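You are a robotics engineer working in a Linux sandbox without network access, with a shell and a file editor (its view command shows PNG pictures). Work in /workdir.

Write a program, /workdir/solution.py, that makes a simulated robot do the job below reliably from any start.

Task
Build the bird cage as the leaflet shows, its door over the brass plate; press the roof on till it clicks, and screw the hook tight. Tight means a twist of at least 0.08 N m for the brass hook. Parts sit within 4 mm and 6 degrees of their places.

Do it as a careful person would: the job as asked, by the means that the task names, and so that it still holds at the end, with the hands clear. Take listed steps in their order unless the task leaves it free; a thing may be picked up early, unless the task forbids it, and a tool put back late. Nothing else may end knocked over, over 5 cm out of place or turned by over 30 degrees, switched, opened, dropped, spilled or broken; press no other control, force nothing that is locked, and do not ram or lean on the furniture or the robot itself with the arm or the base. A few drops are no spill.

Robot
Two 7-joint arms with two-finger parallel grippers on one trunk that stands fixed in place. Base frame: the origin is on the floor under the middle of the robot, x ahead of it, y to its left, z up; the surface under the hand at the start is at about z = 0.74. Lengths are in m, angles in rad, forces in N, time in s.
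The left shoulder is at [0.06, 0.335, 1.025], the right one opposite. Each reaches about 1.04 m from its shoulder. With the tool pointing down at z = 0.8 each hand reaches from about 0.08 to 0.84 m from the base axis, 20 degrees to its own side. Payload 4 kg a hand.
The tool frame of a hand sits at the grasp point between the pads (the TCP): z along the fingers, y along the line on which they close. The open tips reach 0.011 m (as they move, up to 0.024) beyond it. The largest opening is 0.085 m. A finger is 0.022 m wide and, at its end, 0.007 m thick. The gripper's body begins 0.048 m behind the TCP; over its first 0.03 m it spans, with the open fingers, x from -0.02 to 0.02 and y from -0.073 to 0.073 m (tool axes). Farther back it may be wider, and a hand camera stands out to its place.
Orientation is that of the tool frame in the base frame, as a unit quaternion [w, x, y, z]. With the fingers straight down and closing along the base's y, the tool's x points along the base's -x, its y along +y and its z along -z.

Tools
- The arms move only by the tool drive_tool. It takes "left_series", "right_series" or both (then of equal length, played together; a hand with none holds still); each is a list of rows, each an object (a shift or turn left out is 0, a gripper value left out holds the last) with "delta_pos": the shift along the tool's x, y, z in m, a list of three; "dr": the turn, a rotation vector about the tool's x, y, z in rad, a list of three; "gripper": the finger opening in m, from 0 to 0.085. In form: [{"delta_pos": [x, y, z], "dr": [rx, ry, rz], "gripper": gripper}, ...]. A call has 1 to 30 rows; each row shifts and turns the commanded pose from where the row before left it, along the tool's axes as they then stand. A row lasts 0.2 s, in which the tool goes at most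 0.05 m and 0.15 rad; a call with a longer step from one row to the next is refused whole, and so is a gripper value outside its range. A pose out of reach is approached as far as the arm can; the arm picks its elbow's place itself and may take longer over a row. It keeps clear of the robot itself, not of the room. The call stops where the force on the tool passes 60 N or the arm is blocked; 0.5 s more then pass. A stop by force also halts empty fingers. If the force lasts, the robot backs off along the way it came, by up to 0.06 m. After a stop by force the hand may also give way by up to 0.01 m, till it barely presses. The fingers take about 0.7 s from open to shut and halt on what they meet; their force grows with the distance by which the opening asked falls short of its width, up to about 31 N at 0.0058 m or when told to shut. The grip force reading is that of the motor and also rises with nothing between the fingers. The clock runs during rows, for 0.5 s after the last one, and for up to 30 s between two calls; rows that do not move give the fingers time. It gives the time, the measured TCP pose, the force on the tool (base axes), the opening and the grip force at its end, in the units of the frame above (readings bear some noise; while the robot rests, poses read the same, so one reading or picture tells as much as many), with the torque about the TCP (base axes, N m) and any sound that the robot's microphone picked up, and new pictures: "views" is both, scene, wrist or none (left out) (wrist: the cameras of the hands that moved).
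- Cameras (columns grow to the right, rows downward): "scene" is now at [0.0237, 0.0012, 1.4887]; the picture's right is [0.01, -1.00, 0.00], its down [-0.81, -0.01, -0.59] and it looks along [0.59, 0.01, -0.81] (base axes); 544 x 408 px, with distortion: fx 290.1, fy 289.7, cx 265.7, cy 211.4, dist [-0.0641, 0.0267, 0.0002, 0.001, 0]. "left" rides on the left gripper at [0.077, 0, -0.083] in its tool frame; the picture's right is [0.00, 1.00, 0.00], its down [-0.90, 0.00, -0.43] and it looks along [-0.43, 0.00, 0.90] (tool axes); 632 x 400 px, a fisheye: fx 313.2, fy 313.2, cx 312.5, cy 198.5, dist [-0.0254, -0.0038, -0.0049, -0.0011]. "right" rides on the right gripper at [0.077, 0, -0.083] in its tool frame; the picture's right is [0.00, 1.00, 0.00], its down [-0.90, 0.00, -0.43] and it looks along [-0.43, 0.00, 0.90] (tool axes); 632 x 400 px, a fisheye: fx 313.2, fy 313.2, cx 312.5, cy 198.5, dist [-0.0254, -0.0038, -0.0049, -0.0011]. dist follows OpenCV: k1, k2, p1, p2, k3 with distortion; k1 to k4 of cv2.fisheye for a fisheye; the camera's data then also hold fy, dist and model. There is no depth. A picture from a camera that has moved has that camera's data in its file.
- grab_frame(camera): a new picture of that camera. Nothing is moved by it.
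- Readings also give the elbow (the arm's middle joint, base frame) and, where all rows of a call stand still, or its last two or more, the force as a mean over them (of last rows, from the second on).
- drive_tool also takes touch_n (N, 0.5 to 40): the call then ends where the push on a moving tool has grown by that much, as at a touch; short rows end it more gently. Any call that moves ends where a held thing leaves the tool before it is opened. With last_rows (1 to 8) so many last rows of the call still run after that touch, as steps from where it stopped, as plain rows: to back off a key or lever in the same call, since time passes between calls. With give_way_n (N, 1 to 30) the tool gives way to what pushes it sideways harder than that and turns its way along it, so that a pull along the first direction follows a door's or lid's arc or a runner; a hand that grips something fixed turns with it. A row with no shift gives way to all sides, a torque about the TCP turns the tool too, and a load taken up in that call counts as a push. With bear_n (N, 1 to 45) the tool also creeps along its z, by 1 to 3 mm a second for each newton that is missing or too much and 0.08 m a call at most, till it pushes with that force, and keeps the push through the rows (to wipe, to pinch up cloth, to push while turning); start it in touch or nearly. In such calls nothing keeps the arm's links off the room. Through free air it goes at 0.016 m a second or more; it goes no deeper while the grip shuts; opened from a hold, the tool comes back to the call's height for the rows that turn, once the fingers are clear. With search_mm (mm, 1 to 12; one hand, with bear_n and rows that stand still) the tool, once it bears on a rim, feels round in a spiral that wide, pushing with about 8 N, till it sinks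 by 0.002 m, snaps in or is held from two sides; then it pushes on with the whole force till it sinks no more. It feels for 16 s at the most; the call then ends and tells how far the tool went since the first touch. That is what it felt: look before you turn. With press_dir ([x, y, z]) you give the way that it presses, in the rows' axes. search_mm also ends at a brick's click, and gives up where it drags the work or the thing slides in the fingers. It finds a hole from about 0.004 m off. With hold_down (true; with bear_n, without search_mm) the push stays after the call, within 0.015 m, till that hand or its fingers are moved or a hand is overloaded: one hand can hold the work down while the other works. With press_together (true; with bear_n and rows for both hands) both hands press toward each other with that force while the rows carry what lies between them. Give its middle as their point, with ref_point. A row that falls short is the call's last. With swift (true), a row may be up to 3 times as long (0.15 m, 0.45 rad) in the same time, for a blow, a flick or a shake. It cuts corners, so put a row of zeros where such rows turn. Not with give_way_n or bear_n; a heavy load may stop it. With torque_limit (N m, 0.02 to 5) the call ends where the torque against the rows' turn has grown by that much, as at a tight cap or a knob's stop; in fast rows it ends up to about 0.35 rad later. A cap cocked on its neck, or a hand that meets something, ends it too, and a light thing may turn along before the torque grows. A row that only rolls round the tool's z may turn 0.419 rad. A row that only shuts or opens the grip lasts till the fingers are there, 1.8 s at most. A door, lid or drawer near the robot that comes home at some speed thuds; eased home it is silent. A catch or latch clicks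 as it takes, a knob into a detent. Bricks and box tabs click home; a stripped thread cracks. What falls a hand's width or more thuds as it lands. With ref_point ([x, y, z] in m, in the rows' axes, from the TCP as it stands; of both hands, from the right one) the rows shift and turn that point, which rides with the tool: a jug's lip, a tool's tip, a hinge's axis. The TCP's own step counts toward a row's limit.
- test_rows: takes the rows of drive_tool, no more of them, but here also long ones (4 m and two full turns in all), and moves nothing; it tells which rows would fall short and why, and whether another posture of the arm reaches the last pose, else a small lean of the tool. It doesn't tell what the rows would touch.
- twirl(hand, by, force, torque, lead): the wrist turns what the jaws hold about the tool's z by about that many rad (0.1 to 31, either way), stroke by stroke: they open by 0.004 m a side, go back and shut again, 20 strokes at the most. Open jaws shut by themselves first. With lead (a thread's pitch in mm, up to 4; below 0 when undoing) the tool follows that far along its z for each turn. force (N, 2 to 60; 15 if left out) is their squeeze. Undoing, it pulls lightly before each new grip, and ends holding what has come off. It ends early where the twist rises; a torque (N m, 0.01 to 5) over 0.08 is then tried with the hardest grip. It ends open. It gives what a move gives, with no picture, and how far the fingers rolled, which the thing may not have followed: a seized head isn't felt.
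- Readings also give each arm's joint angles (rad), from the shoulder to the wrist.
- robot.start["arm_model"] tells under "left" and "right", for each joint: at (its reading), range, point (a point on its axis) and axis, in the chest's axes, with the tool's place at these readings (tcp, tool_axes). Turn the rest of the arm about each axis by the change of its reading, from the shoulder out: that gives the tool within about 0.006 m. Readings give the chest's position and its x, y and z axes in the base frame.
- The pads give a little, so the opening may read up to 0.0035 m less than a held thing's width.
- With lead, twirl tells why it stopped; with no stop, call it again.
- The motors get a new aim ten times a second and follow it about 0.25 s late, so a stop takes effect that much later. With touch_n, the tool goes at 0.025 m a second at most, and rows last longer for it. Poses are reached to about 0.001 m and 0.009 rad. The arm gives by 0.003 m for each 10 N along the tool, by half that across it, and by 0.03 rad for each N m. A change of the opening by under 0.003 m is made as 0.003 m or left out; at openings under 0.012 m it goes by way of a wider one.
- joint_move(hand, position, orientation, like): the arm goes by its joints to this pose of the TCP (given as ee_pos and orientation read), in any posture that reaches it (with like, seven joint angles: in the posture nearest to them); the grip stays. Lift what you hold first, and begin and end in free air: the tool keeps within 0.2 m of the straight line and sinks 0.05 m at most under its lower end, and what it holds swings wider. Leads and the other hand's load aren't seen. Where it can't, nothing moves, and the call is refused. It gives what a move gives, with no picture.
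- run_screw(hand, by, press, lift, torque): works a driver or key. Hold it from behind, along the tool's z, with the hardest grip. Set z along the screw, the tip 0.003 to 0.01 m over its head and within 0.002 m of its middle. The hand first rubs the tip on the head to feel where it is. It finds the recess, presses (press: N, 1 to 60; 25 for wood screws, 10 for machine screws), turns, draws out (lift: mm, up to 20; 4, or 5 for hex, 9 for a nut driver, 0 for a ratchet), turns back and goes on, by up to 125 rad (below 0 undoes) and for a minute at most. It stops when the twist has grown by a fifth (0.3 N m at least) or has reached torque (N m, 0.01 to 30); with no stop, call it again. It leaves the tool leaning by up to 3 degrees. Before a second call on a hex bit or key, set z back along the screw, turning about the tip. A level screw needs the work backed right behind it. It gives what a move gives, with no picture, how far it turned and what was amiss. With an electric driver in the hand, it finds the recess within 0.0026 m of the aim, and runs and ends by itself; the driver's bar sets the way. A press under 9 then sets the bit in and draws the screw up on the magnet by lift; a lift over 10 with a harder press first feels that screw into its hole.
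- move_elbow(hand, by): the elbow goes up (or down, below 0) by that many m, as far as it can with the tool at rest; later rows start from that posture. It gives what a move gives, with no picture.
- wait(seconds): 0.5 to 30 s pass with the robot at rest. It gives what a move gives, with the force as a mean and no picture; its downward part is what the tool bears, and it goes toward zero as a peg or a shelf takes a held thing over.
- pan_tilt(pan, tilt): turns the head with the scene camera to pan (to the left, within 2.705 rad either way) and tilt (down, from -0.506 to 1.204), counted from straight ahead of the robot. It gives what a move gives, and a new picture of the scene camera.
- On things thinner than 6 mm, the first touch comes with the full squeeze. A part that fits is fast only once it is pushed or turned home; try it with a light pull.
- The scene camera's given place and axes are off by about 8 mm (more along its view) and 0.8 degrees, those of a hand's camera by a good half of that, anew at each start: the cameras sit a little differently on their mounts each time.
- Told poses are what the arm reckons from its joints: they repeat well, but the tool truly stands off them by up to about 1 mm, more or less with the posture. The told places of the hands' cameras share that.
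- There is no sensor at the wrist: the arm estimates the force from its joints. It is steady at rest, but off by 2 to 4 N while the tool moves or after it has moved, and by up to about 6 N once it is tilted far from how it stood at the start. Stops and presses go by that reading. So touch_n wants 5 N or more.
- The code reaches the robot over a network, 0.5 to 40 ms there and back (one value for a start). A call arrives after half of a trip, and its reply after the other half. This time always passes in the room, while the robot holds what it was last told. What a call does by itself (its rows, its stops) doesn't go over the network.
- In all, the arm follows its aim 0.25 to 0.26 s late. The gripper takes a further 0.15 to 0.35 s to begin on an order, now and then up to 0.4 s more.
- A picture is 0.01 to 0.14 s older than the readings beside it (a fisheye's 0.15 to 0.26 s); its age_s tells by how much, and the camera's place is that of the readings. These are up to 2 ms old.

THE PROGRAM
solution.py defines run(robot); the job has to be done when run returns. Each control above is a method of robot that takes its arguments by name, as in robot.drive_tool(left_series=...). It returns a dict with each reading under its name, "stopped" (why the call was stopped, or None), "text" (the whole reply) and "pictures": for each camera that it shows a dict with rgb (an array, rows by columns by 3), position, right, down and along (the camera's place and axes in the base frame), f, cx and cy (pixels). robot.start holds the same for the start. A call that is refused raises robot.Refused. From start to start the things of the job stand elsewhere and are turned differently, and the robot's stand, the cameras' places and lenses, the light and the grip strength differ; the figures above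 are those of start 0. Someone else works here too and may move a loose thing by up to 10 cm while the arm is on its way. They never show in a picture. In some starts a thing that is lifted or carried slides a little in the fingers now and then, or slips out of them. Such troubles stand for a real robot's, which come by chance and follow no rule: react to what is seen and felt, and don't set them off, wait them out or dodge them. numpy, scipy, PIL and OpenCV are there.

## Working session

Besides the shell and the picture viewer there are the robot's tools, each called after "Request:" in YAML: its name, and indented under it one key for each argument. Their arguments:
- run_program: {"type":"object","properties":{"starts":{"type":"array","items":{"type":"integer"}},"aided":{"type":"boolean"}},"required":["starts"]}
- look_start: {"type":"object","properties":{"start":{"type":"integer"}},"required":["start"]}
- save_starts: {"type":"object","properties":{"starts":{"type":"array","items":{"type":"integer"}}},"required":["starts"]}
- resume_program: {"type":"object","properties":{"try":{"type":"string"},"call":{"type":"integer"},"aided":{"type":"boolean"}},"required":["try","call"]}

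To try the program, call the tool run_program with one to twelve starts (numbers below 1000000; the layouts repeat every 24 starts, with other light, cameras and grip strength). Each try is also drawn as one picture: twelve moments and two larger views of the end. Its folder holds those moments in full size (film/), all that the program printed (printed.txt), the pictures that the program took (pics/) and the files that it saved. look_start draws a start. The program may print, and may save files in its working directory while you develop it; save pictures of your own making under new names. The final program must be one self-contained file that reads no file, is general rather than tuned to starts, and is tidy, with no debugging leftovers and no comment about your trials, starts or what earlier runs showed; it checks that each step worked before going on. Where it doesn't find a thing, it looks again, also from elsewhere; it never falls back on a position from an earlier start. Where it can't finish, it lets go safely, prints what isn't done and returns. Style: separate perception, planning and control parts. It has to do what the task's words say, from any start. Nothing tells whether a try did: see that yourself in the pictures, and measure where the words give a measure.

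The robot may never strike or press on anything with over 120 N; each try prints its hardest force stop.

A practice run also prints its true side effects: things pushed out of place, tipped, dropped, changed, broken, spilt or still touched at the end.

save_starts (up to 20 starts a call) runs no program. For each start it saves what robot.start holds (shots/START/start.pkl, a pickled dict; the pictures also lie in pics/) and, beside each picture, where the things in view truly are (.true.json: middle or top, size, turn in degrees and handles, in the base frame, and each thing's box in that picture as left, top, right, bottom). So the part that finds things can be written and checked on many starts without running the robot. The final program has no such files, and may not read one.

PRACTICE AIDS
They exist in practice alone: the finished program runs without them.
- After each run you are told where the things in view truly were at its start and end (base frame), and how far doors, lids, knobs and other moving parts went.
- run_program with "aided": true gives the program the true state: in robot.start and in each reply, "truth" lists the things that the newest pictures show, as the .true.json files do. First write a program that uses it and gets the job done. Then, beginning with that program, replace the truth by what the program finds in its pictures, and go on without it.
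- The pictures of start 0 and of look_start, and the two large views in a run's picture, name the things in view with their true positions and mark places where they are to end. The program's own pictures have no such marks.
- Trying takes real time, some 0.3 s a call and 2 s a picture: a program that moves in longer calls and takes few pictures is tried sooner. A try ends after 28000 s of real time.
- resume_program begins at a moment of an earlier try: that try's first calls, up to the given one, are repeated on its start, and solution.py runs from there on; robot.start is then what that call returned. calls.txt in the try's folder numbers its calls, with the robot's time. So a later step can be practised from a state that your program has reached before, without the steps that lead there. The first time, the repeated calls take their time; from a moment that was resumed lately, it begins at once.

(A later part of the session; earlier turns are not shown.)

```bash
cd /workdir && cat src/00_head.py src/10_models.py
```

```text
"""Builds the bird cage in the leaflet's order with two arms.

The file has four parts:
  models      the measured shapes of the kit's parts, the hand and the room
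  perception  finds parts in the pictures and fits their poses to the edges seen
  planning    arm postures, grips and the place to which the grille rack is drawn
  control     arm moves, and the assembly steps with their checks

Poses are 4 x 4 matrices in the base frame, in metres. Shapes are written in millimetres.
"""
import contextlib
import itertools
import math
import re
from collections import namedtuple
from functools import cached_property, lru_cache

import cv2
import numpy as np
from numpy.linalg import inv as inverse
from scipy.ndimage import gaussian_filter1d
from scipy.spatial.transform import Rotation

MM = 0.001
DEG = math.pi / 180
TABLE_Z = 0.74
UP = np.array([0.0, 0.0, 1.0])


def shift(x=0.0, y=0.0, z=0.0):
    pose = np.eye(4)
    pose[:3, 3] = x, y, z
    return pose


def turn(axis, degrees):
    i, j = {"x": (1, 2), "y": (2, 0), "z": (0, 1)}[axis]
    pose = np.eye(4)
    pose[i, i] = pose[j, j] = math.cos(degrees * DEG)
    pose[j, i] = math.sin(degrees * DEG)
    pose[i, j] = -pose[j, i]
    return pose


def twist(six):
    """The pose of a shift and a rotation vector."""
    pose = shift(*six[:3])
    pose[:3, :3] = Rotation.from_rotvec(six[3:]).as_matrix()
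    return pose


def untwist(pose):
    return np.r_[pose[:3, 3], Rotation.from_matrix(pose[:3, :3]).as_rotvec()]


def apply(pose, points):
    return np.asarray(points) @ pose[:3, :3].T + pose[:3, 3]


def unit(vectors):
    return vectors / (np.linalg.norm(vectors, axis=-1, keepdims=True) + 1e-12)


def raised(pose, height):
    return shift(z=height) @ pose


def yaw_of(pose):
    return math.atan2(pose[1, 0], pose[0, 0]) / DEG


def tilt_of(pose):
    return math.acos(min(1.0, pose[2, 2])) / DEG


def upright(x, y, z, yaw):
    return shift(x, y, z) @ turn("z", yaw)


def levelled(pose):
    return upright(*pose[:3, 3], yaw_of(pose))


def gap(a, b):
    """Distance (m) and angle (degrees) between two poses."""
    six = untwist(inverse(a) @ b)
    return np.linalg.norm(six[:3]), np.linalg.norm(six[3:]) / DEG


def blend(a, b, share):
    return a @ twist(untwist(inverse(a) @ b) * share)


# ======================================================================================
# Models
# ======================================================================================

# Colour of each material against the table's grey: log brightness, log(R/B), log(G/R),
# then the spread of each.
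MATERIALS = {
    "table": (0.0, 0.02, 0.0, 0.6, 0.14, 0.08),
    "wood": (-0.25, 0.73, -0.38, 0.7, 0.26, 0.12),
    "bamboo": (0.2, 0.62, -0.22, 0.6, 0.20, 0.08),
    "pine": (0.0, 0.44, -0.19, 0.6, 0.16, 0.08),
    "brass": (0.25, 1.05, -0.26, 0.6, 0.32, 0.10),
    "green": (-0.25, -0.19, 0.36, 0.7, 0.16, 0.16),
    "china": (0.8, 0.05, -0.03, 0.22, 0.16, 0.09),
    "blue": (0.0, -0.4, 0.08, 0.7, 0.4, 0.15),
    "rubber": (-0.6, 0.05, -0.02, 0.6, 0.2, 0.12),
    "steel": (0.25, 0.0, 0.0, 0.6, 0.2, 0.12),
    "hollow": (-0.4, 0.1, -0.03, 0.9, 0.5, 0.25),
    "unknown": (0.0, 0.0, 0.0, 3.0, 3.0, 3.0),
    "hand": (0.0, 0.0, 0.0, 3.0, 3.0, 3.0),
}
MATERIAL = {name: index for index, name in enumerate(MATERIALS)}
COLOURS = np.array(list(MATERIALS.values()), np.float32)

Solid = namedtuple("Solid", "pose half round material traced bore", defaults=[0.0])


def box(material, x, y, z, traced=True):
    spans = np.array([x, y, z], float) * MM
    return Solid(shift(*spans.mean(1)), abs(spans[:, 1] - spans[:, 0]) / 2, False, material, traced)


def rod(material, start, end, diameter, traced=True):
    start, end = np.array(start, float) * MM, np.array(end, float) * MM
    pose = shift(*(start + end) / 2)
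    pose[:3, :3] = Rotation.align_vectors([end - start], [UP])[0].as_matrix()
    half = np.array([diameter * MM, diameter * MM, np.linalg.norm(end - start)]) / 2
    return Solid(pose, half, True, material, traced)


def disc(material, diameter, z, at=(0, 0), traced=True):
    return rod(material, (*at, z[0]), (*at, z[1]), diameter, traced)


def tube(material, diameter, bore, z, traced=True):
    return disc(material, diameter, z, traced=traced)._replace(bore=bore * MM / 2)


def wire(material, points, diameter):
    return [rod(material, a, b, diameter) for a, b in zip(points, points[1:])]


def copies(solids, yaws):
    return [s._replace(pose=turn("z", yaw) @ s.pose) for yaw in yaws for s in solids]


def both(span):
    return [span, (-span[1], -span[0])]


class Shape:
    """A rigid thing made of boxes and cylinders, with points along its edges."""

    def __init__(self, solids, spacing=4.0):
        self.solids, self.spacing = solids, spacing
        self.axes = np.array([s.pose[:3, :3] for s in solids])
        self.centres = np.array([s.pose[:3, 3] for s in solids])
        self.halves = np.array([s.half for s in solids])
        self.round = np.array([s.round for s in solids])
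        self.bores = np.array([s.bore for s in solids])
        self.materials = np.array([MATERIAL[s.material] for s in solids])
        extent = np.einsum("mij,mj->mi", abs(self.axes), self.halves)
        self.low, self.high = (self.centres - extent).min(0), (self.centres + extent).max(0)

    @cached_property
    def creases(self):
        return [edge for solid in self.solids if solid.traced for edge in self._creases(solid)]

    @cached_property
    def cloud(self):
        """Points all over the shape, for judging clearances."""
        points = [edge[0] for solid in self.solids for edge in self._creases(solid)]
        points += [s.pose[:3, 3] + np.outer(self._along(s.half[2]), s.pose[:3, 2]) for s in self.solids if s.round]
        points = np.vstack(points)
        return points[np.unique(np.floor(points / (6 * MM)), axis=0, return_index=True)[1]]

    def _along(self, half):
        count = int(2 * half / (self.spacing * MM))
        return ((np.arange(count) + 0.5) * 2 / max(count, 1) - 1) * max(half - MM, 0)

    def _creases(self, solid):
        axes = solid.pose[:3, :3]
        if solid.round:
            for radius, end in itertools.product((solid.half[0], solid.bore), (-1, 1)):
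                if radius > 4 * MM:
                    count = int(2 * math.pi * radius / (self.spacing * MM)) + 4
                    angle = np.arange(count) * 2 * math.pi / count
                    out = np.c_[np.cos(angle), np.sin(angle), np.zeros(count)]
                    yield apply(solid.pose, out * radius + end * solid.half[2] * UP), np.cross(UP, out) @ axes.T
            return
        for i in range(3):
            steps = self._along(solid.half[i])
            for signs in itertools.product((-1, 1), repeat=2):
                points = np.tile((signs[:i] + (0,) + signs[i:]) * solid.half, (len(steps), 1))
                points[:, i] = steps
                yield apply(solid.pose, points), np.tile(axes[:, i], (len(steps), 1))

    def distance(self, points, limit=0.03):
        """The distance to the nearest of the points, up to a limit; below 0 inside."""
        points = points[((points > self.low - limit) & (points < self.high + limit)).all(1)]
        local = abs((points - self.centres[:, None]) @ self.axes)
        local[self.round, :, 0] = np.hypot(local[self.round, :, 0], local[self.round, :, 1])
        local[self.round, :, 1] = -1
        excess = local - self.halves[:, None]
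        distances = np.linalg.norm(np.maximum(excess, 0), axis=2) + np.minimum(excess.max(2), 0)
        return distances.min(initial=limit)

    def edges(self, eye):
        """Edge points and their directions, with the outlines of cylinders seen from eye."""
        edges = list(self.creases)
        for solid in self.solids:
            if solid.round and solid.traced:
                axis, centre = solid.pose[:3, 2], solid.pose[:3, 3]
                side = unit(np.cross(axis, centre - eye)) * solid.half[0]
                line = centre + np.outer(self._along(solid.half[2]), axis)
                edges += [(line + sign * side, np.tile(axis, (len(line), 1))) for sign in (-1, 1)]
        return np.vstack([e[0] for e in edges]), np.vstack([e[1] for e in edges])

    def cast(self, eye, rays):
        """Depth, solid index and face normal of each ray's first hit."""
        start = np.einsum("mji,mj->mi", self.axes, eye - self.centres)[:, None]
        way = rays @ self.axes + 1e-12
        half = self.halves[:, None]
        near = (-np.sign(way) * half - start) / way
        far = (np.sign(way) * half - start) / way
        curved = self.round
        a = (way[curved, :, :2] ** 2).sum(2)
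        b = (way[curved, :, :2] * start[curved, :, :2]).sum(2)
        c = (start[curved, :, :2] ** 2).sum(2)
        outer, inner = (np.sqrt(np.maximum(b * b - a * (c - radii[curved, None] ** 2), 0))
                        for radii in (self.halves[:, 0], self.bores))
        in_bore = abs(a * np.maximum(near[curved, :, 2], (-b - outer) / a) + b) < inner
        near[curved, :, :2] = (np.where(in_bore, inner - b, -b - outer) / a)[..., None]
        far[curved, :, :2] = ((outer - b) / a)[..., None]
        entry = near.max(2)
        entry[(entry >= far.min(2)) | (entry <= 0)] = np.inf
        first, each = entry.argmin(0), np.arange(len(rays))
        return entry[first, each], first, self.axes[first, :, near[first, each].argmax(1)]


GROOVE = 95.2 * MM      # from the cage's middle to the plane of a grille
SILL = 30 * MM          # the grilles stand this high in the frame
RECESS = 18 * MM        # and the floor pan this high
POST_TOP = 178.3 * MM
PIN_TOP = 188 * MM
PIN = 97.6              # mm from the middle to a pin or eyelet, along each axis
QUARTERS = (0, 90, 180, 270)

FRAME = Shape(
    [box("wood", (-107.2, 107.2), (-107.2, 107.2), (0, 10)),
     box("wood", (-80, 80), (-80, 80), (10, 18), traced=False),
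     box("brass", (-106.8, -100.3), (-30, 30), (15, 28.5))]
    + copies([box("wood", (71.9, 106.2), (-106.2, 71.9), (10, 28)),
              box("wood", (91.4, 104.1), (91.4, 104.1), (28, 178.4)),
              box("wood", (86.4, 91.4), (98.9, 104.1), (28, 178.4)),
              box("wood", (98.9, 104.1), (86.4, 91.4), (28, 178.4)),
              box("wood", (86.4, 91.5), (86.4, 91.5), (28, 178.4)),
              disc("brass", 6.3, (178.4, 188), (PIN, PIN))], QUARTERS), spacing=6)

PLATE = np.linspace((-103.5, -27, 28.5), (-103.5, 27, 28.5), 13) * MM      # along the top of the brass plate

PAN = Shape([box("green", (-69, 69), (-69, 69), (0, 3), traced=False)]
            + copies([box("green", (67.2, 70), (-63, 63), (0, 21.5))], QUARTERS), spacing=6)

GRILLE_TOP = 148 * MM
BARS = np.arange(-6, 7) * 12.5


def grille(extras, opening=0):
    """x runs along a grille, y through it and z up from its foot."""
    rails = [box("bamboo", (-90, 90), (-3, 3), (136, 148)),
             box("bamboo", (-81, 81), (-3, 3), (78, 84.5)),
             box("bamboo", (-81, 81), (-3, 3), (0, 10))]
    stiles = [box("bamboo", x, (-3, 3), (0, 136)) for x in both((81, 90))]
    bars = [rod("bamboo", (x, 0, 85 if abs(x) < opening else 10), (x, 0, 136), 3, traced=False)
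            for x in BARS]
    return Shape(rails + stiles + bars + extras, spacing=5)


RING = np.array([43.5, 24.5, 82])       # middle of a cup ring on the back grille
RING_ANGLES = np.linspace(0, 2 * math.pi, 17)

SIDE_GRILLE = grille([box("wood", (-11, 11), (3, 17), (64, 68))]
                     + [box("wood", x, (3, 17), (68, 82)) for x in both((7.5, 11))])
BACK_GRILLE = grille([part for side in (-1, 1) for part in wire(
    "brass", [RING * (side, 1, 1) + (18 * math.cos(a), 18 * math.sin(a), 0) for a in RING_ANGLES], 3)])
FRONT_GRILLE = grille([box("wood", (-34, 34), (-12.8, -3), (12, 15))]
                      + [box("wood", x, (-12.8, 2.8), (15, 69)) for x in both((30.5, 34.2))]
                      + [box("wood", x, (-12.8, -9.8), (15, 69)) for x in both((25.3, 30.5))], opening=28)

SHELF = 18 * MM         # top of each holder's base plate
SLOTS = np.array([-83.5, -35, 20, 75]) * MM
RACK = Shape([box("pine", (-100, 100), (-100, 100), (0, 18))]
             + [box("pine", x, (slot / MM + y[0], slot / MM + y[1]), (18, 50), traced=False)
                for slot in SLOTS for x in both((75, 92)) for y in both((3.5, 7.5))], spacing=6)

PERCH = Shape([rod("wood", (-90, 0, 0), (90, 0, 0), 12)])
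PERCH_HOLDER = Shape([box("pine", (-80, 80), (-22, 22), (0, 18))]
                     + [box("pine", x, y, (18, 34), traced=False) for x in both((55, 66)) for y in both((6.5, 10))])

CUP = Shape([tube("china", 30, 23.6, (0, 15.8)), disc("hollow", 23.6, (1, 3.3)), tube("hollow", 30.6, 23.7, (15.8, 16)),
             tube("china", 37, 30.6, (13, 31)), tube("blue", 37.2, 36, (14, 28), traced=False)], spacing=3)

DOOR = Shape([box("wood", (-29, 29), (-2.5, 2.5), (62.5, 72)), box("wood", (-22.2, 22.2), (-2.5, 2.5), (0, 8)),
              box("brass", (-6.8, 6.8), (-19.2, -2.5), (59.5, 71))]
             + [box("wood", x, (-2.5, 2.5), (0, 62.5)) for x in both((22.2, 29))]
             + [rod("bamboo", (x, 0, 8), (x, 0, 62.5), 3, traced=False) for x in (-11, 0, 11)], spacing=3)
DOOR_HOLDER = Shape([box("pine", (-64.8, 64.8), (-29.8, 29.8), (0, 17.5))]
                    + [box("pine", (-53.2, 3.2), y, (17.5, 42)) for y in both((4, 7))])

COLLAR = Shape([disc("brass", 26, (0, 13))], spacing=2)
HOOK = Shape(COLLAR.solids
             + wire("brass", [(0, 0, 13), (0, 0, 26)]
                    + [(16.1 * math.cos(a * DEG), 0, 44.5 + 16.1 * math.sin(a * DEG)) for a in range(-60, 211, 30)], 5),
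             spacing=3)

HUB_TOP, STUD_TOP = 52 * MM, 63 * MM    # over the roof's underside
THREAD, THREAD_PITCH = 5.5 * MM, 1 * MM
ROOF = Shape([disc("wood", 39.5, (31.5, 36.5)), disc("wood", 27.6, (36.5, 52)), disc("brass", 5.8, (52, 63))]
             + copies([box("wood", (89.2, 103.7), (-90, 90), (0, 10)),
                       disc("brass", 20.5, (0, 10.2), (PIN, PIN)),
                       disc("hollow", 8.3, (9, 10.25), (PIN, PIN))]
                      + [rod("bamboo", (17, y / 5, 31), (92, y, 11), 3, traced=False) for y in np.arange(-6, 7) * 14.5],
                      QUARTERS))

TABLE = Shape([box("table", (430, 1120), (-600, 550), (700, 740), traced=False)])


def fingertip(opening):
    """How far the fingertips reach beyond the TCP at this opening."""
    return 0.0108 + math.sqrt(0.0575 ** 2 - (opening / 2 - 0.0057) ** 2) - 0.044


@lru_cache(maxsize=None)
def hand_shape(opening):
    """The gripper, its camera and the wrist, in the tool frame."""
    inner, tip = opening / 2 / MM, fingertip(opening) / MM
    hull = [box("hand", (-20, 20), (-42, 42), (-90, -48)), disc("hand", 78, (-310, -88)),
            box("hand", (-58, -36), (-15, 15), (-118, -78)), box("hand", (36, 100), (-15, 15), (-120, -78)),
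            box("hand", (35, 78), (-47, 47), (-167, -133))]
    pads = []
    for side in (-1, 1):
        knuckle = (0, side * (54 + inner / 4), -59 - 0.6 * inner)
        pads += [box("rubber", (-11, 11), (side * inner, side * (inner + 1.5)), (tip - 37.5, tip))]
        hull += [box("steel", (-11, 11), (side * (inner + 1.5), side * (inner + 7)), (tip - 37.5, tip))]
        hull += [box("hand", (-10, 10), (side * (inner + 7), side * (inner + 13.5)), (tip - 37, tip - 4)),
                 box("hand", (-14, 14), (side * (inner + 1), side * (inner + 29)), (tip - 51, tip - 37)),
                 rod("hand", (0, side * (inner + 24), tip - 43), knuckle, 16),
                 rod("hand", (0, side * 31, -80), np.add(knuckle, (0, side * 8, 0)), 20)]
        hull += [rod("hand", (x, side * (inner + 8), tip - 41), (x, side * 14, -72), 14) for x in (-13, 13)]
    return Shape(pads + [solid._replace(traced=False) for solid in hull], spacing=2)
```

```bash
cd /workdir && cat src/20_vision.py src/25_search.py
```

```text
# ======================================================================================
# Perception: pictures, and the fitting of shapes to their edges
# ======================================================================================

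# The hand camera as told, in the tool frame.
MOUNT = shift(0.0772, 0, -0.0832) @ turn("y", -25.45) @ turn("z", 90)


def spread(*mm_and_degrees):
    """How far a pose may be off, along and about its own x, y and z; 0 holds it fixed."""
    return np.array(mm_and_degrees, float) * [MM, MM, MM, DEG, DEG, DEG]


ARM_ERROR = spread(0.7, 0.7, 0.7, 0.12, 0.12, 0.12)
MOUNT_ERROR = spread(3.5, 3.5, 6.5, 0.4, 0.4, 0.4)
NOWHERE = shift(z=-20)      # the pose of what has not been found: out of every sight and way


class Thing:
    """A shape at a pose."""

    def __init__(self, name, shape, pose=NOWHERE):
        self.name, self.shape, self.pose = name, shape, pose


class Group(Thing):
    """Things that are fitted as one body, about a pose of its own."""

    def __init__(self, members, pose):
        self.members = {member: inverse(pose) @ member.pose for member in members}
        solids = [solid._replace(pose=place @ solid.pose)
                  for member, place in self.members.items() for solid in member.shape.solids]
        super().__init__(members[0].name, Shape(solids, members[0].shape.spacing), pose)

    def commit(self):
        for member, place in self.members.items():
            member.pose = self.pose @ place


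class Camera:
    """What is learnt about one camera: its mounting error and its colour cast."""

    def __init__(self, name):
        self.name = name
        self.pose = np.eye(4)
        self.grey = None


class Picture:
    """One picture. Its pose is the error of the arm that carried the camera."""

    def __init__(self, data, camera, opening=None):
        self.data, self.camera = data, camera
        self.rgb = data["rgb"].astype(np.float32)
        u, _, vt = np.linalg.svd(np.array([data["right"], data["down"], data["along"]]).T)
        self.told = shift(*data["position"])
        self.told[:3, :3] = u @ vt
        self.pose = np.eye(4)
        self.pads = None if opening is None else hand_shape(round(opening, 4))
        self.grey = None

    @property
    def carrier(self):
        return self.told @ self.pose

    @property
    def tool(self):
        return self.carrier @ inverse(MOUNT)

    @property
    def view(self):
        return self.carrier @ self.camera.pose

    def project(self, points):
        """Pixel positions of points, and which of them lie in the picture."""
        x, y, z = np.moveaxis(apply(inverse(self.view), points), -1, 0)
        data, k = self.data, self.data["dist"]
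        radius = np.hypot(x, y) + 1e-12
        angle = np.arctan2(radius, z)
        if data["model"] == "fisheye":
            a2 = np.minimum(angle, 1.2) ** 2
            scale = angle * (1 + a2 * (k[0] + a2 * (k[1] + a2 * (k[2] + a2 * k[3])))) / radius
            u, v = x * scale, y * scale
        else:
            a, b = x / np.maximum(z, 1e-3), y / np.maximum(z, 1e-3)
            r2 = a * a + b * b
            scale = 1 + r2 * (k[0] + r2 * (k[1] + r2 * k[4]))
            u = a * scale + 2 * k[2] * a * b + k[3] * (r2 + 2 * a * a)
            v = b * scale + 2 * k[3] * a * b + k[2] * (r2 + 2 * b * b)
        pixels = np.stack([data["f"] * u + data["cx"], data["fy"] * v + data["cy"]], -1)
        height, width = self.rgb.shape[:2]
        inside = (angle < 1.02) & (pixels > 3).all(-1) & (pixels < (width - 4, height - 4)).all(-1)
        return pixels, inside

    def sample(self, pixels):
        pixels = np.clip(pixels, -10, 2000).astype(np.float32)
        return cv2.remap(self.rgb, pixels, None, cv2.INTER_CUBIC, borderMode=cv2.BORDER_REPLICATE)

    def tones(self, colours):
        """Colours in the terms of MATERIALS."""
        if self.grey is None:
            self.grey = self._table_grey()
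        return raw_tones(colours) - self.grey

    def _table_grey(self):
        x, y = np.meshgrid(np.arange(0.44, 1.0, 0.006), np.arange(-0.58, 0.54, 0.006))
        pixels, inside = self.project(np.dstack([x, y, np.full_like(x, TABLE_Z)]))
        tones = raw_tones(self.sample(pixels))[inside]
        grey = np.array([4.4, -0.15, 0.08], np.float32) if self.camera.grey is None else self.camera.grey
        for width in (0.3, 0.2, 0.12, 0.1):
            alike = abs(tones[:, 1:] - grey[1:]).max(1) < width
            if alike.sum() > 300:
                grey = np.median(tones[alike], 0)
        self.camera.grey = grey
        return grey


def raw_tones(colours):
    r, g, b = np.moveaxis(np.log(np.maximum(colours, 0) + 6), -1, 0)
    return np.stack([0.3 * r + 0.55 * g + 0.15 * b, r - b, g - r], -1)


def likeness(tones, colours):
    """0 to 1: how well tones agree with rows of COLOURS. In shadow, colours say less."""
    off = (tones - colours[..., :3]) / colours[..., 3:]
    shade = np.maximum(-off[..., 0], 0)
    return np.exp(-0.5 * ((off[..., 0] + 0.6 * shade) ** 2 + (off[..., 1:] ** 2).sum(-1) / (1 + 0.7 * shade ** 2)))


def first_hits(things, eye, rays):
    """Depth, material and face normal of what each ray meets first."""
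    depth = np.full(len(rays), 10.0)
    material = np.full(len(rays), MATERIAL["unknown"])
    normal = np.zeros((len(rays), 3))
    for thing in things:
        shape = thing.shape
        start, ways = apply(inverse(thing.pose), eye), rays @ thing.pose[:3, :3] + 1e-12
        a, b = (shape.low - start) / ways, (shape.high - start) / ways
        entry = np.maximum(np.minimum(a, b).max(1), 0)
        near = np.flatnonzero((entry < np.maximum(a, b).min(1)) & (entry < depth))
        if len(near):
            distance, solid, face = shape.cast(start, ways[near])
            hit = distance < depth[near]
            depth[near[hit]] = distance[hit]
            material[near[hit]] = shape.materials[solid[hit]]
            normal[near[hit]] = face[hit] @ thing.pose[:3, :3].T
    return depth, material, normal


class Trace:
    """The edges of one thing that one picture should show, and the evidence across each."""
    STEP = 0.5

    def __init__(self, picture, thing, scenery, reach):
        self.picture, self.thing = picture, thing
        self._select(scenery)
        if len(self.points):
            self._scan(reach)

    def _select(self, scenery):
        picture, pose = self.picture, self.thing.pose
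        eye = picture.view[:3, 3]
        local, tangent = self.thing.shape.edges(apply(inverse(pose), eye))
        points, tangent = apply(pose, local), tangent @ pose[:3, :3].T
        across = np.cross(unit(points - eye), tangent)
        keep = picture.project(points)[1] & (np.linalg.norm(across, axis=1) > 0.25)
        local, points, tangent, across = local[keep], points[keep], tangent[keep], unit(across[keep])
        distance = np.linalg.norm(points - eye, axis=1)
        steps = np.array([-1.8, -0.15, 0.15, 1.8])[:, None, None] / picture.data["f"]
        rays = unit(unit(points - eye) + steps * across).reshape(-1, 3)
        depth, material, normal = (a.reshape(4, len(points), *a.shape[1:]) for a in first_hits(scenery, eye, rays))

        def same_face(i, j):
            return (material[i] == material[j]) & (np.linalg.norm(abs(normal[i]) - abs(normal[j]), axis=1) < 0.3)

        keep = abs(depth[1:3].min(0) - distance) < 1.5 * MM
        keep &= same_face(0, 1) & same_face(2, 3) & ~same_face(1, 2)
        keep &= (material != MATERIAL["hand"]).all(0) & (depth.min(0) > distance - 12 * MM)
        self.points, self.sides = local[keep], material[1:3, keep]
        self.tangent, self.across = tangent[keep], across[keep]

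    def _scan(self, reach):
        picture, points = self.picture, apply(self.thing.pose, self.points)
        self.pixels = picture.project(points)[0]
        along = unit(picture.project(points + 1e-4 * self.tangent)[0] - self.pixels)
        self.normal = along[:, ::-1] * (1, -1)
        side = picture.project(points + 1e-4 * self.across)[0] - self.pixels
        self.normal *= np.sign((self.normal * side).sum(1))[:, None]
        offsets = np.arange(-reach - 2, reach + 2.01, self.STEP)
        lines = self.pixels[:, None] + offsets[:, None] * self.normal[:, None]
        colours = np.mean([picture.sample(lines + k * along[:, None]) for k in (-2, -1, 0, 1, 2)], 0)
        self.offsets = offsets[4:-4]
        slope = np.linalg.norm(colours[:, 2:] - colours[:, :-2], axis=2)
        before, slope, after = slope[:, 2:-4], slope[:, 3:-3], slope[:, 4:-2]
        peak = (slope >= before) & (slope > after)
        self.places = self.offsets + self.STEP * peak * (after - before) / (2 * (2 * slope - before - after) + 1e-6)
        tones = picture.tones(colours)
        plausible = [0.12 + likeness(tones[:, part], COLOURS[materials][:, None]) ** 0.5
                     for part, materials in zip((slice(1, -7), slice(7, -1)), self.sides)]
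        contrast = (slope / (0.14 * colours[:, 4:-4].mean(2) + 6)) ** 2
        self.evidence = peak * contrast / (1 + contrast) * plausible[0] * plausible[1]

    def linearise(self):
        """Where each edge lies across its scan line now, and how that changes as it moves."""
        points = apply(self.thing.pose, self.points)
        moved = points + 1e-5 * np.vstack([np.zeros(3), np.eye(3)])[:, None]
        offsets = ((self.picture.project(moved)[0] - self.pixels) * self.normal).sum(2)
        return points, offsets[0], (offsets[1:] - offsets[0]).T / 1e-5


class Fit:
    """Adjusts the poses of things, cameras and pictures till the shapes' edges meet those seen.

    free maps each of them to its spread; targets are the things whose edges are used.
    """
    NOISE = 1.0     # pixels; more than one edge point's error, as neighbours err alike

    def __init__(self, pictures, targets, scenery, free, fingers=False):
        self.pictures, self.targets, self.free, self.fingers = pictures, targets, free, fingers
        self.scenery = [thing for thing in scenery if thing not in targets] + targets
        self.prior = {item: item.pose for item in free}
        self.scale = np.concatenate(list(free.values()))
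        self.state = np.zeros(len(self.scale))
        self.traces, self.found = [], []
        self.information = np.eye(len(self.scale))

    def _set(self, state):
        self.state = state
        for item, six in zip(self.free, (state * self.scale).reshape(-1, 6)):
            item.pose = self.prior[item] @ twist(six)

    def _trace(self, reach):
        self.traces = []
        for picture in self.pictures:
            hand = [] if picture.pads is None else [Thing("pads", picture.pads, picture.tool)]
            for thing in self.targets + (hand if self.fingers else []):
                trace = Trace(picture, thing, self.scenery + hand, reach)
                if len(trace.points):
                    self.traces.append(trace)

    def _linearise(self):
        offsets, rows = [], []
        for trace in self.traces:
            picture, riding = trace.picture, trace.thing not in self.targets
            if riding:
                trace.thing.pose = picture.tool
            points, offset, gradient = trace.linearise()
            movers = {trace.thing: (trace.thing.pose, 1), picture.camera: (picture.view, -1)}
            if not riding:
                movers[picture] = (picture.carrier, -1)
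            block = np.zeros((len(points), len(self.free), 6))
            for index, item in enumerate(self.free):
                if item in movers:
                    pose, sign = movers[item]
                    axes = (pose @ inverse(item.pose) @ self.prior[item])[:3, :3]
                    block[:, index] = sign * np.c_[gradient @ axes, np.cross(points - pose[:3, 3], gradient) @ axes]
            offsets.append(offset)
            rows.append(block.reshape(len(points), -1) * self.scale)
        return np.concatenate(offsets), np.vstack(rows)

    def search(self, reach=14):
        """Draws many poses from the spreads and narrows down on those with most evidence."""
        self._trace(reach)
        if not self.traces:
            return self
        offsets, rows = self._linearise()
        evidence = np.vstack([trace.evidence for trace in self.traces])
        some = slice(None, None, len(rows) // 400 + 1)
        offsets, rows, evidence = offsets[some], rows[some], evidence[some]
        chance = np.random.default_rng(0)
        draws = self.state + 1.2 * chance.standard_normal((3000, len(self.state))) * (self.scale > 0)
        draws[0] = self.state
        for blur in (reach / 5, reach / 7, reach / 10, 1.0, 0.7):
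            smooth = gaussian_filter1d(evidence, blur / Trace.STEP, axis=1, mode="constant")
            smooth = np.log(0.15 + smooth * 2.5 * blur / Trace.STEP)
            smooth = np.pad(smooth - smooth.mean(1, keepdims=True), ((0, 0), (1, 1)))
            bins = np.rint((offsets + (draws - self.state) @ rows.T + reach) / Trace.STEP).astype(int) + 1
            score = smooth[np.arange(len(rows)), np.clip(bins, 0, smooth.shape[1] - 1)].sum(1)
            best = draws[np.argsort(2 * (draws ** 2).sum(1) - score)[:40]]
            steps = best[chance.integers(40, size=1500)] - best[chance.integers(40, size=1500)]
            draws = np.vstack([best, best[chance.integers(40, size=1500)] + steps * chance.random((1500, 1))])
        self._set(best[0])
        return self

    def refine(self, widths=(2.0, 1.5, 1.0)):
        """Least squares on the nearest good edges, taken from ever narrower bands."""
        for band in (widths, (0.8, 0.7, 0.6)):
            self._trace(math.ceil(3 * band[0]))
            if not self.traces:
                break
            evidence = np.vstack([trace.evidence for trace in self.traces])
            places = np.vstack([trace.places for trace in self.traces])
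            for width in np.repeat(band, 2):
                offsets, rows = self._linearise()
                misses = places - offsets[:, None]
                weights = evidence * np.exp(-0.5 * (misses / width) ** 2)
                best = np.arange(len(rows)), weights.argmax(1)
                miss, weight = misses[best], weights[best] / self.NOISE ** 2
                self.information = rows.T @ (rows * weight[:, None]) + np.eye(len(self.state))
                self._set(self.state + np.linalg.solve(self.information, rows.T @ (weight * miss) - self.state))
            hits = (abs(miss) < 1.0) & (evidence[best] > 0.2)
            self.found = np.split(hits, np.cumsum([len(trace.points) for trace in self.traces])[:-1])
        return self

    def support(self, thing, picture=None):
        """The share of a thing's edges against other materials that was found where it should be."""
        hits = [found[trace.sides[0] != trace.sides[1]] for trace, found in zip(self.traces, self.found)
                if trace.thing is thing and picture in (None, trace.picture)]
        hits = np.concatenate(hits + [np.zeros(5, bool)])
        return hits.mean()

    def best_support(self, thing):
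        return max(self.support(thing, picture) for picture in self.pictures)


# ======================================================================================
# Perception: searching the whole table by colour
# ======================================================================================

class Chart:
    """Views from above, at any height, of how well the pictures' colours suit each material."""
    CELL = 0.003
    LEVEL = 0.008
    X, Y = np.meshgrid(np.arange(0.25, 1.06, CELL), np.arange(-0.76, 0.74, CELL), indexing="ij")
    RIM = 55        # cells around the part of the table that is searched

    def __init__(self, pictures, known):
        self.odds = {picture: self._odds(picture) * self._clear(picture, known) for picture in pictures}
        self.layers = {}

    @staticmethod
    def _odds(picture):
        """Log odds at each pixel: of each material against the bare table, and of the table against the rest."""
        tones = picture.tones(cv2.GaussianBlur(picture.rgb, (0, 0), 0.6))
        likely = np.array([likeness(tones, colour) for colour in COLOURS]) + 0.1
        table = likely[MATERIAL["table"]]
        odds = likely / np.maximum(table, 0.35)
        odds[[MATERIAL["table"], MATERIAL["hollow"]]] = table / np.maximum(table, likely[MATERIAL["china"]].clip(0.35))
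        return np.log(odds).astype(np.float32)

    @staticmethod
    def _clear(picture, known):
        """1 where a pixel shows the table or what stands on it, 0 where it shows the hand or a known thing."""
        a, b = (angles.ravel() for angles in np.meshgrid(np.arange(-1.1, 1.1, 0.02), np.arange(-0.7, 0.7, 0.02)))
        rays = np.c_[np.sin(a) * np.cos(b), np.sin(b), np.cos(a) * np.cos(b)] @ picture.view[:3, :3].T
        eye = picture.view[:3, 3]
        blocks = [Thing("hand", picture.pads, picture.tool)] + [thing for thing in known if thing.shape is not TABLE]
        clear = np.ones(picture.rgb.shape[:2], np.float32)
        for pixel in picture.project(eye + rays[first_hits(blocks, eye, rays)[0] < 2])[0]:
            cv2.circle(clear, np.rint(pixel).astype(int).tolist(), 8, 0, -1)
        return clear

    def layer(self, material, level):
        if (material, level) not in self.layers:
            points = np.dstack([self.X, self.Y, np.full_like(self.X, TABLE_Z + level * self.LEVEL)])
            total, weights = 0, 0.3
            for picture, odds in self.odds.items():
                if (picture, level) not in self.layers:
                    pixels, inside = picture.project(points)
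                    weight = inside * unit(picture.view[:3, 3] - points)[..., 2] ** 4
                    self.layers[picture, level] = np.clip(pixels, -10, 2000).astype(np.float32), weight.astype(np.float32)
                pixels, weight = self.layers[picture, level]
                total = total + weight * cv2.remap(odds[material], pixels, None, cv2.INTER_LINEAR)
                weights = weights + weight
            layer = total / weights
            self.layers[material, level] = (layer + cv2.dilate(layer, np.ones((3, 3)))) / 2
        return self.layers[material, level]

    def _template(self, shape):
        """Points on a shape's top and on the table around it, about as many of each kind."""
        x, y = np.meshgrid(*(np.arange(shape.low[i] - 0.013, shape.high[i] + 0.014, 2 * MM) for i in (0, 1)))
        eye = np.array([0, 0, 9.0])
        rays = unit(np.c_[x.ravel(), y.ravel(), np.zeros(x.size)] - eye)
        depth, material, _ = first_hits([Thing("sought", shape, np.eye(4))], eye, rays)
        bare = material == MATERIAL["unknown"]
        points = eye + rays * np.where(bare, 9 / -rays[:, 2], depth)[:, None]
        material[bare] = MATERIAL["table"]
        near, far = (cv2.dilate((~bare).reshape(x.shape).astype(np.uint8), np.ones((k, k))).ravel() for k in (5, 15))
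        kinds = np.c_[material, np.rint(points[:, 2] / self.LEVEL).astype(int)]
        usable = ~bare | (far > near)
        chance, chosen = np.random.default_rng(0), []
        for kind in np.unique(kinds[usable], axis=0):
            members = np.flatnonzero(usable & (kinds == kind).all(1))
            chosen += list(chance.choice(members, min(int(2 * math.sqrt(len(members))), 80, len(members)), replace=False))
        return points[chosen, :2], kinds[chosen]

    def places(self, shape, yaws):
        """Yields the upright poses at which the colours suit the shape, the best first."""
        points, kinds = self._template(shape)
        rim, (rows, columns) = self.RIM, self.X.shape
        scores = np.zeros((len(yaws), rows - 2 * rim, columns - 2 * rim), np.float32)
        for score, yaw in zip(scores, yaws):
            cells = np.rint(points @ turn("z", yaw)[:2, :2].T / self.CELL).astype(int).clip(-rim, rim) + rim
            for (i, j), kind in zip(cells, kinds):
                score += self.layer(*kind)[i:i + score.shape[0], j:j + score.shape[1]]
        x, y = self.X[rim:-rim, rim:-rim], self.Y[rim:-rim, rim:-rim]
        while scores.max() > 0:
            k, i, j = np.unravel_index(scores.argmax(), scores.shape)
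            yield upright(x[i, j], y[i, j], TABLE_Z, yaws[k])
            alike = abs((np.array(yaws) - yaws[k] + 180) % 360 - 180) < 10
            scores[alike[:, None, None] & (np.hypot(x - x[i, j], y - y[i, j]) < 0.016)] = -np.inf
```

```bash
cd /workdir && cat src/30_scene.py src/40_reach.py
```

```text
# ======================================================================================
# Perception: the things on the table
# ======================================================================================

ROUGH = spread(7, 7, 0, 0, 0, 4)
FINE = spread(2, 2, 0, 0, 0, 1.2)
LOOSE = spread(1.5, 1.5, 1.5, 1.2, 1.2, 1.2)        # more play than this marks a way in which a part can slip
POOR_FIT, GOOD_FIT, SURE_FIT = 0.25, 0.4, 0.6      # shares of a thing's edges that are found

# The yaws at which each shape is sought, counted from its last one.
YAWS = {FRAME: range(-44, 45, 4), PAN: range(-45, 45, 5), ROOF: range(-44, 45, 4), RACK: range(-180, 180, 4),
        PERCH_HOLDER: range(-90, 90, 5), DOOR_HOLDER: range(-180, 180, 6), CUP: [0]}


def arm_errors(pictures):
    return {picture: ARM_ERROR for picture in pictures}


class Scene:
    """All things of the job, as last seen."""

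    def __init__(self):
        self.frame = Thing("cage frame", FRAME)
        self.pan = Thing("floor pan", PAN)
        self.rack = Thing("grille rack", RACK)
        self.front = Thing("front grille", FRONT_GRILLE)
        self.sides = [Thing(f"{which} side grille", SIDE_GRILLE) for which in ("first", "second")]
        self.back = Thing("back grille", BACK_GRILLE)
        self.cups = [Thing(f"{which} seed cup", CUP) for which in ("first", "second")]
        self.perch = Thing("perch", PERCH)
        self.perch_holder = Thing("perch holder", PERCH_HOLDER)
        self.door = Thing("sliding door", DOOR)
        self.door_holder = Thing("door holder", DOOR_HOLDER)
        self.roof = Thing("roof", ROOF)
        self.hook = Thing("hook", HOOK)
        self.table = Thing("table", TABLE, np.eye(4))
        grilles = [self.front, *self.sides, self.back]
        self.things = [self.frame, self.pan, self.roof, self.rack, *grilles, self.perch_holder, self.perch,
                       self.door_holder, self.door, self.hook, *self.cups]
        places = {self.perch: shift(z=0.032), self.door: shift(-0.025, 0, SHELF),
                  self.hook: shift(0.045, 0, SHELF) @ turn("z", 90),
                  **{grille: shift(0, slot, SHELF) for grille, slot in zip(grilles, SLOTS)}}
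        for part, place in places.items():
            part.pose = NOWHERE @ place
        # The parts that each holder has in it, and how far they may shift there.
        self.holders = {self.frame: [], self.rack: grilles, self.perch_holder: [self.perch],
                        self.door_holder: [self.door, self.hook]}
        self.slack = {self.frame: spread(1, 1, 0, 0, 0, 1), self.rack: spread(4, 0.6, 0, 1.2, 0, 0.3),
                      self.perch_holder: spread(4, 0.7, 0, 0, 0, 0.5), self.door_holder: spread(2, 1, 0, 1.5, 0, 2)}

    def company(self, thing):
        """The thing with its holder and all else that is in that holder, the holder first."""
        for holder, parts in self.holders.items():
            if thing is holder or thing in parts:
                return [holder, *parts]
        return [thing]

    def put_in(self, part, holder):
        """Notes that a part now belongs with this holder; with itself, that it is on its own."""
        for parts in self.holders.values():
            if part in parts:
                parts.remove(part)
        if holder is not part:
            self.holders[holder].append(part)

    def scenery(self, without=()):
        return [thing for thing in self.things + [self.table] if thing not in without]

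    def adjust(self, members, pictures, play, enough=GOOD_FIT):
        """Refits things that stand together. Returns whether they were seen there."""
        group = Group(members, members[0].pose)
        fit = Fit(pictures, [group], self.scenery(members), {group: play, **arm_errors(pictures)}).search().refine()
        seen = fit.best_support(group) > enough
        if seen:
            group.commit()
        return seen

    def settle(self, holder, pictures):
        """Refits a holder's parts one by one, then the holder. Returns those of them that were seen."""
        plays = {**{part: self.slack[holder] for part in self.holders[holder]}, holder: FINE}
        return [thing for thing, play in plays.items() if self.adjust([thing], pictures, play)]

    def relocate(self, thing, pictures, play):
        """Refits a thing near where it was; one in a holder with that holder first. Returns whether it was seen."""
        members = self.company(thing)
        if len(members) == 1:
            return self.adjust(members, pictures, play)
        return self.adjust(members, pictures, play, POOR_FIT) and thing in self.settle(members[0], pictures)

    def find(self, thing, pictures):
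        """Searches the table for a thing, with all that it holds. Returns those of them that were found."""
        members = self.company(thing)
        group, scenery = Group(members, thing.pose), self.scenery(members)
        yaws = np.add(YAWS[thing.shape], yaw_of(thing.pose))
        best, found = SURE_FIT if len(members) == 1 else GOOD_FIT, None
        for group.pose in itertools.islice(Chart(pictures, scenery).places(group.shape, yaws), 5):
            near = sorted(pictures, key=lambda picture: np.linalg.norm((picture.view - group.pose)[:2, 3]))[:2]
            fit = Fit(near, [group], scenery, {group: ROUGH, **arm_errors(near)}).search().refine()
            if fit.best_support(group) > best:
                best, found = fit.best_support(group), (group.pose, near)
        if found is None:
            return []
        group.pose, near = found
        group.commit()
        return members if len(members) == 1 or thing is self.frame else self.settle(thing, near)

    def take_stock(self, pictures):
        """Finds everything anew. Returns the things that are not seen."""
        seen = []
        for thing in self.things:
            if thing is self.company(thing)[0] and thing.shape in YAWS:
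                seen += self.find(thing, pictures)
        return [thing for thing in self.things if thing not in seen]

    def face_plate(self, pictures):
        """Turns the frame's pose so that its brass plate lies where the most brass is seen."""
        def brass(pose, picture):
            pixels, inside = picture.project(apply(pose, PLATE))
            return np.mean(inside * likeness(picture.tones(picture.sample(pixels[None]))[0], COLOURS[MATERIAL["brass"]]))

        self.frame.pose = max((self.frame.pose @ turn("z", yaw) for yaw in QUARTERS),
                              key=lambda pose: sum(brass(pose, picture) ** 2 for picture in pictures))

    @staticmethod
    def calibrate_on_pads(pictures):
        """Fits the hand cameras' mounting errors to the finger pads."""
        for camera in {picture.camera: None for picture in pictures}:
            own = [picture for picture in pictures if picture.camera is camera]
            camera.pose = np.eye(4)
            Fit(own, [], [], {camera: MOUNT_ERROR}, fingers=True).search(40).search(24).search(10).refine()

    def calibrate_on_frame(self, pictures):
        """Fits the mounting errors to the pads and the frame at once. Returns whether all pictures agree."""
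        Fit(pictures, [self.frame], self.scenery(), {self.frame: ROUGH}).search().refine()
        free = {self.frame: ROUGH, **{picture.camera: MOUNT_ERROR for picture in pictures}, **arm_errors(pictures)}
        fit = Fit(pictures, [self.frame], self.scenery(), free, fingers=True).refine((3, 2, 1.5)).refine()
        return all(fit.support(self.frame, picture) > GOOD_FIT for picture in pictures)

    def refit_cage(self, pictures, hands):
        """Refits the frame, which may slide, and moves its parts along. Returns whether it was seen."""
        cage = Group(self.company(self.frame), self.frame.pose)
        free = {self.frame: FINE, **arm_errors(pictures)}
        seen = Fit(pictures, [self.frame], self.scenery() + hands, free).search().refine().best_support(self.frame)
        if seen > POOR_FIT:
            cage.pose = self.frame.pose
        cage.commit()
        return seen > POOR_FIT

    def sight(self, part, pivot, play, pictures, hands, receivers=None):
        """Fits a part that may have moved about pivot. Returns whether it was seen.

        With receivers (the parts that it goes into, with their play) it is fitted against the cage.
        """
        held = Group([part], pivot)
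        cage = {} if receivers is None else {self.frame: 0 * FINE, **receivers}
        best, found = GOOD_FIT, None
        for widening, reach in ((1, 14), (2.5, 24), (5, 40)):
            held.pose = pivot
            free = {held: play * np.where(play > LOOSE, widening, 1), **arm_errors(pictures), **cage}
            fit = Fit(pictures, [held, *cage], self.scenery([part]) + hands, free).search(reach).refine()
            if fit.best_support(held) > best:
                best, found = fit.best_support(held), held.pose
            if best > SURE_FIT:
                break
        if found is not None:
            held.pose = found
            held.commit()
        return found is not None


# ======================================================================================
# Planning: what the arms can reach
# ======================================================================================

SIGN = {"left": 1, "right": -1}
UPPER_ARM, FOREARM, WRIST = 0.4208, 0.3144, 0.3095
WRIST_LIMITS = np.array([3.054, 2.042, 3.054])
SWIVELS = np.arange(-40, 51, 10) * DEG      # of the elbow about the shoulder-wrist line, from straight up
TOO_HARD = 30.0
TRAVEL_Z = 1.03

Posture = namedtuple("Posture", "strain joints elbow")


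def shoulder(side):
    return np.array([0.06, 0.335 * SIGN[side], 1.025])


def wrist_of(poses):
    return poses[..., :3, 3] - WRIST * poses[..., :3, 2]


def posture(side, poses):
    """The easiest way to hold the arm through a path: its strain, first joints and elbows."""
    poses = np.reshape(poses, (-1, 4, 4))
    line = wrist_of(poses) - shoulder(side)
    span = np.linalg.norm(line, axis=1, keepdims=True)
    if span.max() > UPPER_ARM + FOREARM - 0.003 or span.min() < 0.255:
        return Posture(np.inf, None, None)
    line = line / span
    above = unit(UP - line * line[:, 2:])
    outward = np.cross(above, line) * SIGN[side]
    along = (UPPER_ARM ** 2 - FOREARM ** 2 + span ** 2) / (2 * span)
    swivel = SWIVELS[:, None, None]
    upper = along * line + np.sqrt(UPPER_ARM ** 2 - along ** 2) * (np.cos(swivel) * above + np.sin(swivel) * outward)
    fore = unit(span * line - upper)
    hinge = unit(np.cross(upper, fore))
    hand = np.stack([np.cross(hinge, fore), hinge, fore], -2) @ (poses[:, :3, :3] * (-1, -1, 1))
    wrists = np.array([np.stack([np.arctan2(flip * hand[..., 1, 2], flip * hand[..., 0, 2]),
                                 flip * np.arccos(np.clip(hand[..., 2, 2], -1, 1)),
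                                 np.arctan2(flip * hand[..., 2, 1], -flip * hand[..., 2, 0])], -1)
                       for flip in (1, -1)])
    elbows = shoulder(side) + upper
    margin = (WRIST_LIMITS - abs(np.unwrap(wrists, axis=2))).min((2, 3))
    strain = ((SWIVELS / 0.7) ** 2 + (wrists[..., 0] ** 2).max(2) / 4
              + (np.maximum(0.45 - margin, 0) / 0.12) ** 2 + np.where(margin < 0.08, np.inf, 0)
              + (np.maximum(0.3 - abs(wrists[..., 1]).min(2), 0) / 0.12) ** 2
              + (np.maximum(abs(elbows[..., 1]).max(1) - 0.48, 0) / 0.03) ** 2
              + (max(span.max() - 0.70, 0) / 0.012) ** 2 + (max(0.30 - span.min(), 0) / 0.02) ** 2)
    flip, best = np.unravel_index(strain.argmin(), strain.shape)
    joints = np.r_[shoulder_joints(unit(upper[best, 0]), fore[best, 0], line[0]), wrists[flip, best, 0]]
    joints[::2] *= SIGN[side] * np.array([-1, 1, 1, 1])
    return Posture(strain[flip, best], joints, elbows[best])


def shoulder_joints(upper, fore, heading):
    lean = 1 if upper[:2] @ heading[:2] >= 0 else -1
    first, second = math.atan2(lean * upper[1], lean * upper[0]), lean * math.acos(upper[2])
    x, y, z = fore @ (turn("z", first / DEG) @ turn("y", second / DEG))[:3, :3]
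    return first, second, math.atan2(y, x), math.acos(z)


def line_path(start, end, step=0.04, angle=7.0, long_way=False):
    """Poses along a straight way, without its start. The long way turns the other way round."""
    six = untwist(inverse(start) @ end)
    degrees = np.linalg.norm(six[3:]) / DEG
    if long_way:
        six[3:] *= 1 - 360 / degrees
        degrees = 360 - degrees
    count = max(1, math.ceil(np.linalg.norm(six[:3]) / step), math.ceil(degrees / angle))
    shares = np.arange(1, count + 1)[:, None] / count
    steps = np.tile(np.eye(4), (count, 1, 1))
    steps[:, :3, 3], steps[:, :3, :3] = shares * six[:3], Rotation.from_rotvec(shares * six[3:]).as_matrix()
    return list(start @ steps)


def drawn_in(side, pose):
    """The pose, moved level toward the shoulder till it is within easy reach."""
    line = wrist_of(pose) - shoulder(side)
    allowed = math.sqrt(max(0.712 ** 2 - line[2] ** 2, 0))
    return shift(*line[:2] * (min(allowed / np.linalg.norm(line[:2]), 1) - 1)) @ pose


def lofted(side, pose):
    """The pose, lifted clear of all that stands on the table."""
    return drawn_in(side, raised(pose, max(TRAVEL_Z - pose[2, 3], 0)))


def viewpoint(target, azimuth, elevation, distance, roll=0):
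    """The tool pose whose camera looks at target along a heading, tipped down by elevation."""
    camera = (shift(*target) @ turn("z", azimuth) @ turn("y", 90 + elevation)
              @ turn("z", roll - 90) @ shift(z=-distance))
    return camera @ inverse(MOUNT)
```

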